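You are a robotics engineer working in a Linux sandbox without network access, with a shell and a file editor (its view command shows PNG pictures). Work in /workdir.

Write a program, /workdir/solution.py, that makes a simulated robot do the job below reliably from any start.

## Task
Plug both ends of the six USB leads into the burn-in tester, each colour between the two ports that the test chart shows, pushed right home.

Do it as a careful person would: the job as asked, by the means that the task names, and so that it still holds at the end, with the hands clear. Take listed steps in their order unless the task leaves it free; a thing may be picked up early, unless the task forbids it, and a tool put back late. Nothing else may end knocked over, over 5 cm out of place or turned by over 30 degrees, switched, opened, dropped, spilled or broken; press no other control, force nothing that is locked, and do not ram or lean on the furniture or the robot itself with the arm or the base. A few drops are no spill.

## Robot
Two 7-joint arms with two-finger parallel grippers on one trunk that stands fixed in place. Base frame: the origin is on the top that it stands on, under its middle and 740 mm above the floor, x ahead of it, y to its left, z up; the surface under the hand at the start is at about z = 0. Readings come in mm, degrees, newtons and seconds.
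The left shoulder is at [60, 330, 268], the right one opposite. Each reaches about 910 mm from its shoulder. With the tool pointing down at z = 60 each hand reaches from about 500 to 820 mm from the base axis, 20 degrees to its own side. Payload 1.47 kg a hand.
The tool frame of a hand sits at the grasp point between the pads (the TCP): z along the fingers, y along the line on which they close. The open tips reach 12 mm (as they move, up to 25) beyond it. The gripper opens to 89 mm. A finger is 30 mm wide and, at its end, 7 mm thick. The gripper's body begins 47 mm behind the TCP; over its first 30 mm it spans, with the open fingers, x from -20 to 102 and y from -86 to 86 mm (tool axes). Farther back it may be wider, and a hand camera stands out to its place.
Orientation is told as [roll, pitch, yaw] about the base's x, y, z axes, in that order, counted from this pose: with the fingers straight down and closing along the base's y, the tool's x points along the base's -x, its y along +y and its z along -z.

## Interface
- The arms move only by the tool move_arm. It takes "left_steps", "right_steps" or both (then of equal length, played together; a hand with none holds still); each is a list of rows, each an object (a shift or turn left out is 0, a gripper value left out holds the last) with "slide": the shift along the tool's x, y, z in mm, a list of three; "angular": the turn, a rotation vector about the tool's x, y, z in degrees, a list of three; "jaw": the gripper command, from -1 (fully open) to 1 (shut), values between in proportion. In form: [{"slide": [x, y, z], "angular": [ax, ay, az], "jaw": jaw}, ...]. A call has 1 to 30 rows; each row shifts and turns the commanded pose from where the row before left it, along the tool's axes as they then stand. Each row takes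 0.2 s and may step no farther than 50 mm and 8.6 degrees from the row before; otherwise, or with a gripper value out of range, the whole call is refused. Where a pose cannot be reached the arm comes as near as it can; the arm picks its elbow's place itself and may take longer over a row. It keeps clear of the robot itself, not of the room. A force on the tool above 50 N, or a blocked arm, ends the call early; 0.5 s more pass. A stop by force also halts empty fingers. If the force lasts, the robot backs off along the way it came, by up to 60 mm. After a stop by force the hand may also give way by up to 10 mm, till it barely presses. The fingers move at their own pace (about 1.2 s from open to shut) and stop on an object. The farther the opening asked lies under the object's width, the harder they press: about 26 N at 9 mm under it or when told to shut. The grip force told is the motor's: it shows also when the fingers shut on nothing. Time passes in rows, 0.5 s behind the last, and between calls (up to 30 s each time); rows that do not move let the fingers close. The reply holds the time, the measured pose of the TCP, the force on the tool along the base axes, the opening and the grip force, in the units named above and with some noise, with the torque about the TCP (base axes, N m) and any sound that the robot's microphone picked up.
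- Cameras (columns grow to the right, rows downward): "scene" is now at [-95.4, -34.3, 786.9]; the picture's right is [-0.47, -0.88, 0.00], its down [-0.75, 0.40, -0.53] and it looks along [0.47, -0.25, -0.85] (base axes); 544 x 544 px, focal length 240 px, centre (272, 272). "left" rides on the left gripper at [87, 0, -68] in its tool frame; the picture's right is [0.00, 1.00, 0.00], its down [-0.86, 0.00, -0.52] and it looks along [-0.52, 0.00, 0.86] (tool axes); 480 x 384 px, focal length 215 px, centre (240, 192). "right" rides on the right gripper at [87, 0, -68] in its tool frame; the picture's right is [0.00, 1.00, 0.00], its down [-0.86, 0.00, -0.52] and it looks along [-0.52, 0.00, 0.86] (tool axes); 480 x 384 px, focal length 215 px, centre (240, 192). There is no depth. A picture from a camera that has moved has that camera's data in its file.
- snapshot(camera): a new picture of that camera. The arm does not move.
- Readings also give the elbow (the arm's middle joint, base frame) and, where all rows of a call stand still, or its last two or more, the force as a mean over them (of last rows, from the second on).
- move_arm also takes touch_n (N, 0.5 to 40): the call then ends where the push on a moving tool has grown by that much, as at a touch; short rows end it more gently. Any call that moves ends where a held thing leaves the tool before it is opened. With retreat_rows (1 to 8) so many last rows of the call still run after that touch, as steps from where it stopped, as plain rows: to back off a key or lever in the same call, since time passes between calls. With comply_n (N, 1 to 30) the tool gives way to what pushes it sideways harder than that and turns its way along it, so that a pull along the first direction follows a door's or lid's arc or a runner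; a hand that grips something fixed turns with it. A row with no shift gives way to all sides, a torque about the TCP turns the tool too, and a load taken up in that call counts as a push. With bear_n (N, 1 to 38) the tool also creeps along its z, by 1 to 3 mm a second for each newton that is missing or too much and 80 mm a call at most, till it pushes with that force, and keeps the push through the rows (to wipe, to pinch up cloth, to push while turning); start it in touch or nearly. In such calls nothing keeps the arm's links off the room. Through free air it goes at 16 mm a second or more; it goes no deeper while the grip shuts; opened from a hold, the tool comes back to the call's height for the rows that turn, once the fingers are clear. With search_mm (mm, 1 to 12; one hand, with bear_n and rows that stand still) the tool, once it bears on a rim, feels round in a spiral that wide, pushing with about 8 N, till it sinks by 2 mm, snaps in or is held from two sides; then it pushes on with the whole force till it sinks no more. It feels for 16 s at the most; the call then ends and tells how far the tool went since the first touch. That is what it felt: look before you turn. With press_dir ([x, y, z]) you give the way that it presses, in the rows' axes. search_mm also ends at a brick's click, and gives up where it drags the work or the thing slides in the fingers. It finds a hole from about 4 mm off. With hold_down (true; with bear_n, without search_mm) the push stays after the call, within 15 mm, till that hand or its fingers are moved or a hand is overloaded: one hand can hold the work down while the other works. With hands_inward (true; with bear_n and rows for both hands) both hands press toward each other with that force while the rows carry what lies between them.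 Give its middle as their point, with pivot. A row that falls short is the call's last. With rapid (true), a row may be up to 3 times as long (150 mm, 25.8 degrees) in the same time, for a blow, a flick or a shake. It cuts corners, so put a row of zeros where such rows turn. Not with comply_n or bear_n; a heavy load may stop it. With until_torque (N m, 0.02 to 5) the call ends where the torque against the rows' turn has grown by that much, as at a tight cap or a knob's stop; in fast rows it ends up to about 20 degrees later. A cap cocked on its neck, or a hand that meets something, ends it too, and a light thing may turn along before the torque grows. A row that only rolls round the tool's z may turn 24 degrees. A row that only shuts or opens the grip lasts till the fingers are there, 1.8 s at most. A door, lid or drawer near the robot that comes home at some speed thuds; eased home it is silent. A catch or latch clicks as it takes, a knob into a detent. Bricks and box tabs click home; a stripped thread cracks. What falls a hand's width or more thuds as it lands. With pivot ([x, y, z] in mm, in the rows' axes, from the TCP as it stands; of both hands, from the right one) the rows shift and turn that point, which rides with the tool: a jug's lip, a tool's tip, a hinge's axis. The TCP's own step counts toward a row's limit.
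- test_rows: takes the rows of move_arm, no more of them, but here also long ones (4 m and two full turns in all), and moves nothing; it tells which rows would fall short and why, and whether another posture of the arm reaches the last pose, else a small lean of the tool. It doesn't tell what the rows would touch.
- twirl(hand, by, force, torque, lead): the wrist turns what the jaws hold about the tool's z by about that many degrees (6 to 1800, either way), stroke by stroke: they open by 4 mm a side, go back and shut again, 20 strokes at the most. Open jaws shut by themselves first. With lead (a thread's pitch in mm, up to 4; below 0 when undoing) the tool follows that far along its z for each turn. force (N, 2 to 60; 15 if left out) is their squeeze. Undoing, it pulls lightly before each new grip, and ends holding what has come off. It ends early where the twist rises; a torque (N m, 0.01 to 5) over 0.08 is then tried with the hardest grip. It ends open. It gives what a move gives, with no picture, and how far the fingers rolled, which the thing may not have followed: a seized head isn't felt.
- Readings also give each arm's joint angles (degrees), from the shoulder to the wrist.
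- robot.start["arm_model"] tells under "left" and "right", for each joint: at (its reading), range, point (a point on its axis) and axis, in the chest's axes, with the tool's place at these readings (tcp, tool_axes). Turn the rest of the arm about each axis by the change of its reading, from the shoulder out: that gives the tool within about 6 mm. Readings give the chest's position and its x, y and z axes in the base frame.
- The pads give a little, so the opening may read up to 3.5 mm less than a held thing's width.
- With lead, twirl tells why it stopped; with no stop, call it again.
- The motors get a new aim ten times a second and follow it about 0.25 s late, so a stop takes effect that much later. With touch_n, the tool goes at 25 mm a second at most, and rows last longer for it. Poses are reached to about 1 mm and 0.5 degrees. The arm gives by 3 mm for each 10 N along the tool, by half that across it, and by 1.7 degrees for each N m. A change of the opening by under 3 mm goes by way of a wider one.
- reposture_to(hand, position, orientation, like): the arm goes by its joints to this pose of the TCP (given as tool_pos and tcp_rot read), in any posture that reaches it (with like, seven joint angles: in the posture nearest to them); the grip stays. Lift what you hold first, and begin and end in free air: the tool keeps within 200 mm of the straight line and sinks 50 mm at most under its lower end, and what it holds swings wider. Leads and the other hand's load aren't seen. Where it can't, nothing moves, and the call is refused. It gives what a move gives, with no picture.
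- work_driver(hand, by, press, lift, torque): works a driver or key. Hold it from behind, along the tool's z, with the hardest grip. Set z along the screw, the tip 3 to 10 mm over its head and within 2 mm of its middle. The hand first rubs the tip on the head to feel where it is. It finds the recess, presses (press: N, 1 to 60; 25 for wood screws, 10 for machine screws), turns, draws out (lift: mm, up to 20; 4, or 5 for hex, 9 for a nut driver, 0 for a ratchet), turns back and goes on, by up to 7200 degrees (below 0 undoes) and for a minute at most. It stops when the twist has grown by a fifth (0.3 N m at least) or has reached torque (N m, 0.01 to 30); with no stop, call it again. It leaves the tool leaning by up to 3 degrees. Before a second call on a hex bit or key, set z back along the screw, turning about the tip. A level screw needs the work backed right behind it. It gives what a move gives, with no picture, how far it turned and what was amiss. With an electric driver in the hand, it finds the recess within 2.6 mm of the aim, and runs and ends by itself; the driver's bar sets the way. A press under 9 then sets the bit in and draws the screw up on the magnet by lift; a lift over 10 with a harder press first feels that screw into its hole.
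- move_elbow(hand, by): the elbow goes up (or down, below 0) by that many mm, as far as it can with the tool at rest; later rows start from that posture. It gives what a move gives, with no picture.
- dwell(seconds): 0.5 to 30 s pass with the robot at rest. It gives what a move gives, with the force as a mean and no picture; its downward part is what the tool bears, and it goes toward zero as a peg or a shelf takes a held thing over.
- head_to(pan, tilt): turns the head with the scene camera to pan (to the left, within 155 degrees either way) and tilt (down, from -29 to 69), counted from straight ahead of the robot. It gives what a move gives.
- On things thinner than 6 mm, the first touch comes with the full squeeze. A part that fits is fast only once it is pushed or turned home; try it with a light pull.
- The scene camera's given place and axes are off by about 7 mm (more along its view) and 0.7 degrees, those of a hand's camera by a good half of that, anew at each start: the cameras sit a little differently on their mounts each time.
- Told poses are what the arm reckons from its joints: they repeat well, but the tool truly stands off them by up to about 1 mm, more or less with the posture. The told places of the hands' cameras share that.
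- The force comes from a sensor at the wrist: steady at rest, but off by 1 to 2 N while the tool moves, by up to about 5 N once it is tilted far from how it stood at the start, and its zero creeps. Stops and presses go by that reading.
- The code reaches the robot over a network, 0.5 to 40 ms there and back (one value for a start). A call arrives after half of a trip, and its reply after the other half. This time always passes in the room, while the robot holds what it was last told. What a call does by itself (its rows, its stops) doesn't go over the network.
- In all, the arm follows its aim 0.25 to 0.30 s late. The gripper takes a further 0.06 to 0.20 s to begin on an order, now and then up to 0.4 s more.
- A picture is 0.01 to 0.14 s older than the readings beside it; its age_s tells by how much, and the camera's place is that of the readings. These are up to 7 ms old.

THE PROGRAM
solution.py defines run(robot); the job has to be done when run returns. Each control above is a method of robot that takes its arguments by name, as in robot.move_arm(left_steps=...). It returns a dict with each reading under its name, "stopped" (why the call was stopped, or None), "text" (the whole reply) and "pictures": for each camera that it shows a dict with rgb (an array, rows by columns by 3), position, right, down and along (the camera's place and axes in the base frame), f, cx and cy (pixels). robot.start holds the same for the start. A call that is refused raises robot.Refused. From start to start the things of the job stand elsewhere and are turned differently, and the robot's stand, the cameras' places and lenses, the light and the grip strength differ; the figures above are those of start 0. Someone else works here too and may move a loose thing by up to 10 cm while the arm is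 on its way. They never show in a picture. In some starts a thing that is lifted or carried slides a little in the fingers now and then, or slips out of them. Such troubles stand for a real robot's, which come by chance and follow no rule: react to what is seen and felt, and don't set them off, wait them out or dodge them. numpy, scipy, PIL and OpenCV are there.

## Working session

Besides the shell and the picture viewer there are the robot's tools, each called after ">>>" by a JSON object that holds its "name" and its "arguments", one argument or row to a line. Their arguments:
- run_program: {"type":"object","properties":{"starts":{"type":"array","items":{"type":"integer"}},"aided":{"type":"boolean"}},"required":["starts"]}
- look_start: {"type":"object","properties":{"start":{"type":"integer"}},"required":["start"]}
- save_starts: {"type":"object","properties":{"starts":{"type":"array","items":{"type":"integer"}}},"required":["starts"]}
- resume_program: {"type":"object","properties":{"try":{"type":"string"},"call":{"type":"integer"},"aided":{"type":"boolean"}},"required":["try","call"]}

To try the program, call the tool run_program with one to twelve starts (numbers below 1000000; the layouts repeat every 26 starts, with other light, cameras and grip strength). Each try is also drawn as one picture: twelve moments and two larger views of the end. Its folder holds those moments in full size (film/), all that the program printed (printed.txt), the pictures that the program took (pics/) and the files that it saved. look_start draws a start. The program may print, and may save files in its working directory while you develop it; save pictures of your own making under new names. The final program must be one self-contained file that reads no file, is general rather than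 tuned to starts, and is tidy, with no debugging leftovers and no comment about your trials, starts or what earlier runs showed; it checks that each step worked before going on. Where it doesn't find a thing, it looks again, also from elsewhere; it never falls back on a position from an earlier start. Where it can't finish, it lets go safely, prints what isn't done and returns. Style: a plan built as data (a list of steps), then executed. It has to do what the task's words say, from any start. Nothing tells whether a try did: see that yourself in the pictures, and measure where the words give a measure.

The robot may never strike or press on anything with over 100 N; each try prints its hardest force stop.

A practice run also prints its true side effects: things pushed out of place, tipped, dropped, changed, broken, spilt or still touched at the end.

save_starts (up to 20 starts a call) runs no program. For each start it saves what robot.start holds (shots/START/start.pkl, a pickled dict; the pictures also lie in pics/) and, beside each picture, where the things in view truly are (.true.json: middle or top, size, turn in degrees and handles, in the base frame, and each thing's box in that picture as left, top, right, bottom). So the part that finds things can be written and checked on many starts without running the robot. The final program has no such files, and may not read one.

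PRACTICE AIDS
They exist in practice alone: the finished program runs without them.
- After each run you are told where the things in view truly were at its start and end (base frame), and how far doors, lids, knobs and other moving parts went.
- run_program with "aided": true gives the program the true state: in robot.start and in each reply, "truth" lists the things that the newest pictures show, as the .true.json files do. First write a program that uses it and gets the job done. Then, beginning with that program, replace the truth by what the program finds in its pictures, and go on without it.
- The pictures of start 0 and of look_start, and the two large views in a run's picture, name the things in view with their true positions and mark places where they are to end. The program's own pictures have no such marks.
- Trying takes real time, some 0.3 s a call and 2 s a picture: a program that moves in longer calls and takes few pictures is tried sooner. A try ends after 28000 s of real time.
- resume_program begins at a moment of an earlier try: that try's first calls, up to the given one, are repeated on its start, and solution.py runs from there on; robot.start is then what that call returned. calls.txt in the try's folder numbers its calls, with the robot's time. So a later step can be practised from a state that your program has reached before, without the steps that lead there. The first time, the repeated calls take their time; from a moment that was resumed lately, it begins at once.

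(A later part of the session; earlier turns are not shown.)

View /workdir/tmp/a.png

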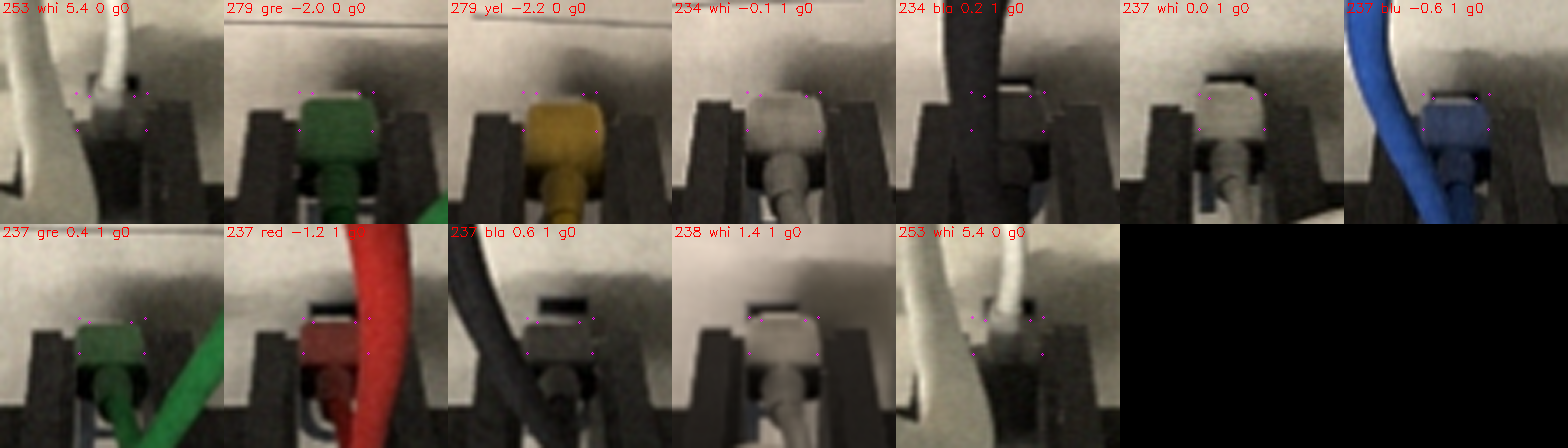

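```bash
cd /workdir && ls && wc -l src/*.py && cat final.sh build.sh ed.py
```

```text
an.py
build.sh
crop.py
dev.py
e1.py
ed.py
ends.py
exp.py
exp_carry.py
exp_cycle.py
exp_push.py
exp_search.py
final.sh
harness.py
kin.py
layouts.py
lib.py
logs.py
mkstate.py
mock.py
mont.py
pics
runs
shots
show.py
solution.py
src
st.sh
start0
state.py
surveys.py
t1.py
t_all.py
t_bias.py
t_c.py
t_cal.py
t_carry.py
t_crop.py
t_crop2.py
t_d.py
t_dims.py
t_feas.py
t_g.py
t_gap.py
t_gap2.py
t_h.py
t_hang.py
t_hang2.py
t_held.py
t_home.py
t_ins.py
t_kink.py
t_leads.py
t_like.py
t_map.py
t_mock.py
t_moved.py
t_pl.py
t_plug.py
t_pm.py
t_ref.py
t_ride.py
t_room.py
t_s.py
t_stat.py
t_tester.py
t_track.py
tmp
trc.py
truth.py
tt.sh
why.py
   200 src/p1_base.py
   240 src/p2_kin.py
   424 src/p3_arm.py
   137 src/p4_tester.py
    63 src/p5_room.py
   198 src/p6a_leads.py
   157 src/p6b_plugs.py
   216 src/p7_survey.py
   168 src/p8a_tester.py
   104 src/p8b_drag.py
   464 src/p8c_plugging.py
   143 src/p9_plan.py
  2514 total
#!/bin/bash
# writes the tidy solution.py
cd /workdir; cat src/p*.py | grep -v -e '^ *NOTE(' -e 'TAG\[0\]' -e 'Spy(robot)' -e 'first = self.depth()' | sed -e 's/"\[:130\], robot.n)/")/' > solution.py
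python - <<'P'
import ast,re,builtins
s=open('/workdir/solution.py').read(); t=ast.parse(s)
names=[n.name for n in ast.walk(t) if isinstance(n,(ast.FunctionDef,ast.ClassDef))]+[x.id for n in t.body if isinstance(n,ast.Assign) for g in n.targets for x in ast.walk(g) if isinstance(x,ast.Name)]+[a.asname or a.name for n in t.body if isinstance(n,(ast.Import,ast.ImportFrom)) for a in n.names]
used={n.id for n in ast.walk(t) if isinstance(n,ast.Name) and isinstance(n.ctx,ast.Load)}|{n.attr for n in ast.walk(t) if isinstance(n,ast.Attribute) and isinstance(n.ctx,ast.Load)}
names+=[n.attr for n in ast.walk(t) if isinstance(n,ast.Attribute) and isinstance(n.ctx,ast.Store)]
print('unused',sorted({n for n in names if n not in used and not n.startswith('__')}))
for f in ast.walk(t):
    if isinstance(f,ast.FunctionDef):
        st={n.id for n in ast.walk(f) if isinstance(n,ast.Name) and isinstance(n.ctx,ast.Store)}|{a.arg for a in f.args.args}
        ld={n.id for n in ast.walk(f) if isinstance(n,ast.Name) and isinstance(n.ctx,ast.Load)}
        if st-ld-{'_','self'}: print('unused in',f.name,st-ld-{'_','self'})
bound={n.id for n in ast.walk(t) if isinstance(n,ast.Name) and isinstance(n.ctx,ast.Store)}|{n.arg for n in ast.walk(t) if isinstance(n,ast.arg)}|set(names)|set(dir(builtins))|{n.name for n in ast.walk(t) if isinstance(n,ast.ExceptHandler)}
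print('undefined',{n.id for n in ast.walk(t) if isinstance(n,ast.Name)}-bound,'lines',s.count('\n'),'longest',max(map(len,s.splitlines())))
P
#!/bin/bash
# build.sh [extra files]: concatenates src parts
cd /workdir; cat src/p*.py > lib.py; cat src/p*.py "$@" > solution.py
import glob
def sub(name,*pairs):
    f,=glob.glob('/workdir/src/%s*.py'%name) if '.' not in name else ['/workdir/'+name]; s=open(f).read()
    for a,b in zip(pairs[::2],pairs[1::2]):
        if isinstance(a,tuple): i=s.index(a[0]); j=s.index(a[1],i) if a[1] else len(s); s=s[:i]+b+s[j:]
        else:
            assert s.count(a)==1,(name,s.count(a),a[:60]); s=s.replace(a,b)
    open(f,'w').write(s)
```

```bash
cd /workdir && cat src/p1_base.py src/p2_kin.py
```

```text
"""Plugs the six USB leads into the burn-in tester as the test chart shows.

The right arm does the work. Lengths are in mm, in the base frame unless said otherwise.
"""
from contextlib import suppress
from copy import copy
from dataclasses import dataclass, field, replace
from functools import cache
from itertools import product

import cv2
import numpy as np
from scipy import ndimage, sparse
from scipy.optimize import least_squares, linear_sum_assignment
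from scipy.sparse.csgraph import dijkstra
from scipy.spatial.distance import cdist
from scipy.spatial.transform import Rotation

cv2.setNumThreads(1)

X, Y, Z = np.eye(3)
COLOURS = ("red", "yellow", "green", "blue", "white", "black")


@dataclass(frozen=True)
class Kind:
    """One of a lead's two plugs, and the row of ports that takes it."""
    name: str
    body: tuple    # length, width, thickness of the moulding
    shell: tuple   # the same of the metal end
    row: float     # the row's place across the tester
    labels: str


WIDE = Kind("wide", (23.0, 16.0, 8.4), (12.0, 12.0, 4.5), 24.0, "123456")
SLIM = Kind("slim", (22.0, 12.3, 7.0), (7.0, 8.3, 2.6), -24.0, "ABCDEF")
CABLE_RADIUS = 2.0
TESTER_SIZE = np.array([240.0, 120.0, 50.0])
PORT_COLUMNS = np.arange(6) * 38.0 - 95.0
CHART_SIZE = (420.0, 305.0)
CHART_LEAN = 30.0
MAT_SIZE = np.array([340.0, 570.0])
FINGER_REACH = 25.7        # of the nearly shut fingers, beyond the TCP
FINGER_HALF_WIDTH = 15.0
CAMERA_PLACE = np.array([86.3, 0.0, -66.4])    # in the tool frame
CAMERA_AXES = np.array([[0.0, -0.857, -0.515], [1.0, 0.0, 0.0], [0.0, -0.515, 0.857]])


class Trouble(Exception):
    """A step did not work out; the text says why."""


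class NoWay(Trouble):
    """The arm has no room for a move, and has not begun it."""


class FellShort(Trouble):
    """The arm came only near to a pose, without touching anything."""


class Caught(Trouble):
    """A lead does not come along."""


class Unplugged(Trouble):
    """A plug is not in the port into which it was pushed."""

    def __init__(self, work):
        super().__init__(f"a {work.colour} plug is not in its port")
        self.work = work


# ---------------------------------------------------------------- geometry

def unit(v):
    v = np.asarray(v, float)
    return v / np.maximum(np.linalg.norm(v, axis=-1, keepdims=True), 1e-9)


def norm(v):
    return np.linalg.norm(v, axis=-1)


def turn(axis, degrees):
    return Rotation.from_rotvec(np.asarray(axis) * np.radians(degrees)).as_matrix()


def rotvec(matrix):
    return Rotation.from_matrix(matrix).as_rotvec()


def heading(v):
    return float(np.degrees(np.arctan2(v[1], v[0])))


def toward(degrees):
    return np.array([np.cos(np.radians(degrees)), np.sin(np.radians(degrees)), 0.0])


def wrap(degrees):
    return (degrees + 180.0) % 360.0 - 180.0


def box_distance(points, low, high):
    """Signed distance from points to an axis-aligned box."""
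    d = np.maximum(np.asarray(low) - points, points - np.asarray(high))
    return norm(np.maximum(d, 0)) + np.minimum(d.max(-1), 0)


class Pose:
    """A frame: its origin p and its axes, the columns of R."""

    def __init__(self, p=(0, 0, 0), R=np.eye(3)):
        self.p, self.R = np.array(p, float), np.array(R, float)

    def __matmul__(self, other):
        return Pose(self.out(other.p), self.R @ other.R)

    def out(self, points):
        return np.asarray(points, float) @ self.R.T + self.p

    def into(self, points):
        return (np.asarray(points, float) - self.p) @ self.R

    def inverse(self):
        return Pose(-self.p @ self.R, self.R.T)

    def shifted(self, by):
        return Pose(self.p + by, self.R)

    def nudged(self, six):
        """Shifted (mm) and turned (degrees) along its own axes."""
        return self @ Pose(six[:3], Rotation.from_rotvec(np.radians(six[3:])).as_matrix())

    def gap(self, other):
        """Distance (mm) and angle (degrees) to another pose."""
        return float(norm(other.p - self.p)), float(np.degrees(norm(rotvec(self.R.T @ other.R))))

    def part_way(self, other, part):
        return Pose(self.p + part * (other.p - self.p), self.R @ Rotation.from_rotvec(part * rotvec(self.R.T @ other.R)).as_matrix())

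    def steps_to(self, other, mm, degrees):
        """Evenly spaced poses on the straight way to another pose, ending with it."""
        far, angle = self.gap(other)
        count = max(1, int(np.ceil(max(far / mm, angle / degrees))))
        return [self.part_way(other, k / count) for k in range(1, count)] + [other]


def subdivide(start, waypoints, mm, degrees):
    poses = [start]
    for pose in waypoints:
        poses += poses[-1].steps_to(pose, mm, degrees)
    return poses[1:]


def hand_axes(facing, lean=0.0):
    """Tool axes with the camera's side, and the tips by `lean` degrees, toward the heading `facing`."""
    return turn(Z, facing) @ turn(Y, -lean) @ np.diag([1.0, -1.0, -1.0])


def sight(target, distance, facing, slant, aside=0.0):
    """A tool pose whose camera sees a target clear of the fingers, slanting from the vertical toward `facing`."""
    axes = hand_axes(facing, slant + 15)
    return Pose(target - distance * hand_axes(facing, slant)[:, 2] + axes @ (aside * Y - CAMERA_PLACE), axes)


class View:
    """A picture with the pose of its camera (x right, y down, z along the sight)."""

    def __init__(self, picture, shift=np.zeros(3), mount=np.zeros(6)):
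        self.rgb = np.asarray(picture["rgb"], np.float32)
        self.f, self.centre = picture["f"], np.array([picture["cx"], picture["cy"]]) - 0.5
        axes = np.column_stack([picture["right"], picture["down"], picture["along"]])
        self.told = Pose(picture["position"] + shift, Rotation.from_matrix(axes).as_matrix())
        self.pose = self.told.nudged(mount)
        self.free = np.ones(self.rgb.shape[:2], np.float32)    # 0 where the hand hides the scene

    def project(self, points):
        local = self.pose.into(points)
        return self.centre + self.f * local[..., :2] / np.maximum(local[..., 2:], 1.0)

    def ray(self, pixels):
        flat = (np.asarray(pixels, float) - self.centre) / self.f
        return unit(np.concatenate([flat, np.ones_like(flat[..., :1])], -1) @ self.pose.R.T)

    def sample(self, points, image=None):
        """The picture's (or a like-sized image's) values at a 2-D array of points."""
        pixels = np.clip(self.project(points), -99, 9999).astype(np.float32)
        return cv2.remap(self.rgb if image is None else image, pixels, None, cv2.INTER_LINEAR)

    def shows(self, points):
        return self.sample(points, self.free) > 0.99


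def grid(xs, ys, z=0.0):
    """Points laid out as an image: columns along xs, rows along ys."""
    x, y = np.meshgrid(xs, ys)
    return np.dstack([x, y, np.full_like(x, z, dtype=float)])


# ---------------------------------------------------------------- the arm's shape and the room

# Balls that cover the arm: link, the joint they are measured from, offset with all joints at zero, radius.
ARM_BALLS = (
    (1, 1, (0, -10, 0), 52), (1, 1, (0, 35, 0), 52), (2, 1, (0, 85, 0), 52), (2, 1, (0, 85, 70), 48),
    (2, 1, (0, 55, 140), 52), (2, 1, (0, 0, 180), 52), (3, 1, (15, 0, 240), 50), (3, 3, (0, 15, 0), 50),
    (3, 3, (0, -35, 0), 50), (4, 3, (0, -88, 0), 48), (4, 3, (-35, -88, 60), 45), (4, 3, (-70, -70, 120), 52),
    (4, 3, (-77, -10, 140), 52), (5, 3, (-77, 0, 200), 46), (5, 5, (0, -35, -75), 50), (5, 5, (0, -55, 0), 42),
    (6, 5, (0, 5, 0), 45), (6, 5, (-76, 0, -20), 44), (6, 5, (-76, 0, 40), 42), (6, 5, (-76, 0, 90), 42))
SHOULDER_BALLS, WRIST_BALLS = slice(0, 7), slice(14, None)
FINGER_BALLS, FINGER_BALL_RADIUS = 12, 8


def hand_balls(opening):
    """Rows of centre (tool frame), radius and wanted margin of balls that cover the hand; the fingers come last."""
    half = opening / 2
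    balls = [(0, 0, -112, 40, 4), (60, 0, -100, 12, 4)]
    for s in (-1, 1):
        balls += [(0, s * 20, -68, 23, 4), (0, s * (38 + 0.7 * half), -57, 19, 4), (0, s * (36 + 0.7 * half), -82, 20, 4),
                  (87, s * 8, -62, 17, 5), (87, s * 8, -76, 17, 5), (6, s * (half + 13), -32, 13, 2), (-6, s * (half + 13), -32, 13, 2)]
    for s in (-1, 1):
        for t in (-1, 1):
            balls += [(t * 12, s * (half + 3.5), 22.5, 4, 1), (t * 9, s * (half + 7), 4, 8, 1), (t * 9, s * (half + 7), -13, 8, 1)]
    return np.array(balls, float)


# Space left to the workplace on the left, from the mat's middle: near and far x, least y, height.
NEIGHBOURS = ((-48, 162, 311, 30), (-36, 160, 318, 58), (40, 160, 318, 88), (-140, 400, 328, 30), (-140, 400, 400, 85))


@dataclass
class Room:
    """What the arm has to keep clear of, as far as it has been seen."""
    mat: np.ndarray          # middle of the work mat
    floor: float = 0.0       # nothing goes lower
    chart: Pose = None       # x along its foot, y up its face
    tester: Pose = None      # middle of its top, x along the rows, y toward the numbers
    plugged: list = field(default_factory=list)    # places of the filled ports on the tester
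    other_arm: tuple = None  # centres and radii of its balls, while it is near
    shy: bool = False        # in passing, the hand also keeps clear of the leads

    @property
    def wall_y(self):
        return self.mat[1] - 347

    def distance(self, points):
        """From points to the nearest thing that stands on the bench or beside it."""
        x, y, _ = np.moveaxis(points, -1, 0)
        found = [y - self.wall_y, min(self.mat[1] + 500, 270) - y]
        found += [box_distance(points - self.mat, (near, right, -50), (far, 900, top)) for near, far, right, top in NEIGHBOURS]
        if self.chart is not None:
            local = self.chart.into(points)
            found.append(box_distance(local, (-CHART_SIZE[0] / 2, -99, -130), (CHART_SIZE[0] / 2, CHART_SIZE[1] + 5, 0)))
            found.append(box_distance(local, (-900, -99, -130), (self.chart.p[1] - self.mat[1] - 357, CHART_SIZE[1] + 5, 15)))
            found.append(self.chart.p[0] + 215 - x)
        if self.tester is not None:
            local = self.tester.into(points)
            found.append(box_distance(local, TESTER_SIZE * (-0.5, -0.5, -2), TESTER_SIZE * (0.5, 0.5, 0)))
            found += [box_distance(local, (u - 8, v - 4, -9), (u + 8, v + 4, 27)) for u, v in self.plugged]
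            if self.shy and self.plugged:
                columns = [u for u, _ in self.plugged]
                found.append(box_distance(local, (min(columns) - 25, -50, -9), (max(columns) + 25, 50, 135)))
        return np.minimum.reduce(found)

    def takes_hand(self, pose, opening):
        """Whether the hand by itself has room at a pose."""
        balls = hand_balls(opening)
        return (self.distance(pose.out(balls[:, :3])) >= balls[:, 3] + balls[:, 4]).all()


class Kinematics:
    """An arm's model. Postures are rows of seven angles in radians."""

    def __init__(self, start, side):
        model, chest = start["arm_model"][side], np.array(start["chest position"])
        self.limits = np.radians(model["range"]).T
        self._set(np.array(model["point"]) + chest, unit(model["axis"]), np.array(model["tcp"]) + chest,
                  Rotation.from_matrix(np.array(model["tool_axes"]).T).as_matrix())
        p, R, points, axes, _ = self.forward(-np.radians([model["at"]]))
        self._set(points[0], axes[0], p[0], R[0])
        self.base, self.mirror = self.points[0] * (1, 1, 0), np.array([1, 1 if side == "right" else -1, 1])
        self.random = np.random.default_rng(0)

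    def _set(self, points, axes, tcp, tool_axes):
        self.points, self.axes, self.tcp, self.tool_axes = points, axes, tcp, tool_axes
        self.skews = [np.cross(np.eye(3), a) for a in axes]

    def forward(self, q):
        """The tool's place and axes, the joints' points and axes, and each link's motion."""
        R, t = np.tile(np.eye(3), (len(q), 1, 1)), np.zeros((len(q), 3))
        sin, versin = np.sin(q)[..., None, None], 1 - np.cos(q)[..., None, None]
        points, axes, links = [], [], []
        for i, K in enumerate(self.skews):
            points.append(R @ self.points[i] + t)
            axes.append(R @ self.axes[i])
            R = R @ (np.eye(3) + sin[:, i] * K + versin[:, i] * (K @ K))
            t = points[-1] - R @ self.points[i]
            links.append((R, t))
        return R @ self.tcp + t, R @ self.tool_axes, np.stack(points, 1), np.stack(axes, 1), links

    def pose(self, q):
        p, R = self.forward(q[None])[:2]
        return Pose(p[0], R[0])

    def solve(self, q, pose, rounds):
        """Moves postures to a pose by the least joint motion, as the arm does; also gives how far each stays off."""
        for k in range(rounds + 1):
            p, R, points, axes, _ = self.forward(q)
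            error = np.hstack([(pose.p - p) / 300, rotvec(pose.R @ R.transpose(0, 2, 1))])
            if k == rounds:
                return q, norm(error) * 300
            Jt = np.concatenate([np.cross(axes, p[:, None] - points) / 300, axes], 2)
            step = (Jt @ np.linalg.solve(Jt.transpose(0, 2, 1) @ Jt + 2e-4 * np.eye(6), error[..., None]))[..., 0]
            q = np.clip(q + step / np.maximum(1, norm(step) / 0.7)[:, None], *self.limits)

    def solve_from(self, shapes, pose):
        """Like `solve`, from rough postures whose first and last joints are yet to be turned toward the pose."""
        q = shapes.copy()
        start, goal = (self.forward(q)[0] - self.base).T, (pose.p - self.base).T
        q[:, 0] = (np.arctan2(goal[1], goal[0]) - np.arctan2(start[1], start[0])) * self.mirror[1]
        _, R, _, axes, _ = self.forward(q)
        q[:, 6] = (rotvec(pose.R @ R.transpose(0, 2, 1)) * axes[:, 6]).sum(1)
        return self.solve(q, pose, 14)

    def postures(self, pose, near, count):
        """Different postures that reach a pose, elbow up."""
        seeds = self.random.uniform(np.radians([-100, -60, -100, 60, -170, -70, -170]),
                                    np.radians([100, 60, 100, 170, 170, 120, 170]), (count, 7))
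        seeds[0] = near
        seeds[1:8] = near + self.random.normal(0, 0.4, (7, 7))
        q, miss = self.solve(np.clip(seeds, *self.limits), pose, 22)
        q = q[(miss < 0.5) & (np.abs(q[:, :3]) < np.radians([115, 85, 115])).all(1) & (self.slack(q) > 4)]
        return q[np.unique(np.round(q / 0.12), axis=0, return_index=True)[1]]

    def reaches(self, poses, room, opening, count=16):
        """For each of many poses, a quick estimate of the most room that a posture has there."""
        best = np.full(len(poses), -99.0)
        index = np.repeat([i for i, pose in enumerate(poses) if room.takes_hand(pose, opening)], count).astype(int)
        if len(index):
            targets = Pose([poses[i].p for i in index], [poses[i].R for i in index])
            q = np.radians([(0, 10, bend, 140, roll, 30 if abs(roll) < 90 else -30, 0) for bend in (-45, -10, 10, 45) for roll in (-140, -30, 30, 140)])
            q, miss = self.solve_from(np.tile(q, (len(index) // count, 1)), targets)
            np.maximum.at(best, index, np.where(miss < 0.5, np.minimum(self.clearance(q, room, opening), self.slack(q) - 6), -99))
        return best

    def balls(self, q, opening):
        """The centres, for each posture, and the radii of the balls that cover arm and hand."""
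        p, R, _, _, links = self.forward(q)
        hand = hand_balls(opening)
        arm = [links[link - 1][0] @ (self.points[joint] + self.mirror * offset) + links[link - 1][1] for link, joint, offset, _ in ARM_BALLS]
        centres = np.concatenate([np.stack(arm, 1), hand[:, :3] @ R.transpose(0, 2, 1) + p[:, None]], 1)
        return centres, np.r_[[ball[3] for ball in ARM_BALLS], hand[:, 3]]

    def clearance(self, q, room, opening):
        """How much room each posture has left beyond the wanted margins (below 0: too little)."""
        centres, radii = self.balls(q, opening)
        padded = radii + np.r_[[0] * 4, [14] * (len(ARM_BALLS) - 7), [6] * 3, hand_balls(opening)[:, 4]]
        outer, outer_radii = centres[:, WRIST_BALLS], radii[WRIST_BALLS]
        column = np.dstack([outer[..., :2] - self.base[:2], np.maximum(outer[..., 2] - self.points[0][2], 0)])
        among = norm(outer[:, :, None] - centres[:, None, SHOULDER_BALLS]) - radii[SHOULDER_BALLS]
        above = centres[..., 2] - room.floor - padded
        found = [room.distance(centres) - padded,
                 above - 25 if room.shy else above[:, :-FINGER_BALLS],
                 norm(column) - outer_radii - 64,
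                 among.min(2) - outer_radii - 32,
                 box_distance(centres, (-110, -25, 0), (-25, 25, 900)) - padded - 10,
                 box_distance(centres, (-60, -45, 0), (45, 45, 130)) - padded - 5]
        if room.other_arm is not None:
            between = cdist(centres.reshape(-1, 3), room.other_arm[0]).reshape(*centres.shape[:2], -1) - room.other_arm[1] - padded[:, None]
            between[:, :14] -= np.repeat((14, 20, 4), (4, 6, 4))[:, None]
            between[:, :2] *= 10    # the shoulder cannot give way: it fits or not
            between[:, -FINGER_BALLS:] += 20 * (room.other_arm[1] <= FINGER_BALL_RADIUS)
            found.append(between.min(2) - (8 if room.shy else 0))
        return np.minimum.reduce([d.min(1) for d in found])

    def swivel(self, q):
        """How far the elbow stands out to the side."""
        points = self.forward(q)[2] - self.base
        return np.abs((points[:, 3] * unit(np.cross(points[:, 5], Z))).sum(1))

    def slack(self, q):
        """Degrees to the nearest joint limit."""
        return np.degrees(np.minimum(q - self.limits[0], self.limits[1] - q).min(-1))

    def follow(self, q, start, legs, opening):
        """Plays a way from each of some postures. Gives the last postures and a grade: below 0 it fails.

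        A leg of the way is a list of poses and the room as it will be by then.
        """
        q, grade = q.copy(), np.full(len(q), 30.0)
        for waypoints, room in legs:
            alive = np.flatnonzero(grade >= 0)
            if not len(alive):
                break
            trail, marks = [q[alive]], [grade[alive]]
            for start in subdivide(start, waypoints, 30, 8):
                reached, miss = self.solve(trail[-1], start, 2)
                marks += [30 - 15 * miss, 38 - np.degrees(np.abs(reached - trail[-1]).max(1)), self.slack(reached) - 4]
                trail.append(reached)
            clear = self.clearance(np.concatenate(trail[1:]), room, opening).reshape(-1, len(alive)).min(0)
            q[alive], grade[alive] = trail[-1], np.minimum.reduce([*marks, np.minimum(3 * clear, 8 + clear)])
        return q, grade

    def route(self, start, goal, room, opening, detour=False):
        """Postures that lead from one posture to another through free air, the tool staying high; or None."""
        ends = np.array([start, goal])
        places, axes = self.forward(ends)[:2]
        margins, flattest = self.clearance(ends, room, opening) - 1, max(-0.2, axes[:, 2, 2].max() + 0.1)
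        lowest, highest = places[:, 2].min() - 40, max(545, places[:, 2].max() + 5)

        def free(a, b):
            line = np.linspace(a, b, 2 + int(np.abs(b - a).max() / 0.06))
            p, R = self.forward(line)[:2]
            wanted = np.minimum(25, (margins + 40 * cdist(line, ends, "chebyshev")).min(1))
            return (not (detour and a is start and b is goal) and lowest < p[:, 2].min() and p[:, 2].max() < highest
                    and R[:, 2, 2].max() < flattest and (self.clearance(line, room, opening) >= wanted).all())

        if free(start, goal):
            return [goal]
        trees = [[[start]], [[goal]]]
        for k in range(500):
            grown, other = trees[k % 2], trees[1 - k % 2]
            aim = start + self.random.random() * (goal - start) + self.random.normal(0, 0.25 + k / 400, 7)
            aim = np.clip(aim, self.limits[0] + 0.1, self.limits[1] - 0.1)
            branch = min(grown, key=lambda path: norm(path[-1] - aim))
            aim = branch[-1] + (aim - branch[-1]) * min(1, self.random.uniform(0.3, 2) / norm(aim - branch[-1]))
            if not free(branch[-1], aim):
                continue
            grown.append(branch + [aim])
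            facing = min(other, key=lambda path: norm(path[-1] - aim))
            if free(aim, facing[-1]):
                path = grown[-1] + facing[::-1]
                path, short = path[::-1] if k % 2 else path, []
                while len(path) > 1:
                    path = path[next(i for i in range(len(path) - 1, 0, -1) if i == 1 or free(path[0], path[i])):]
                    short.append(path[0])
                return short
        return None
```

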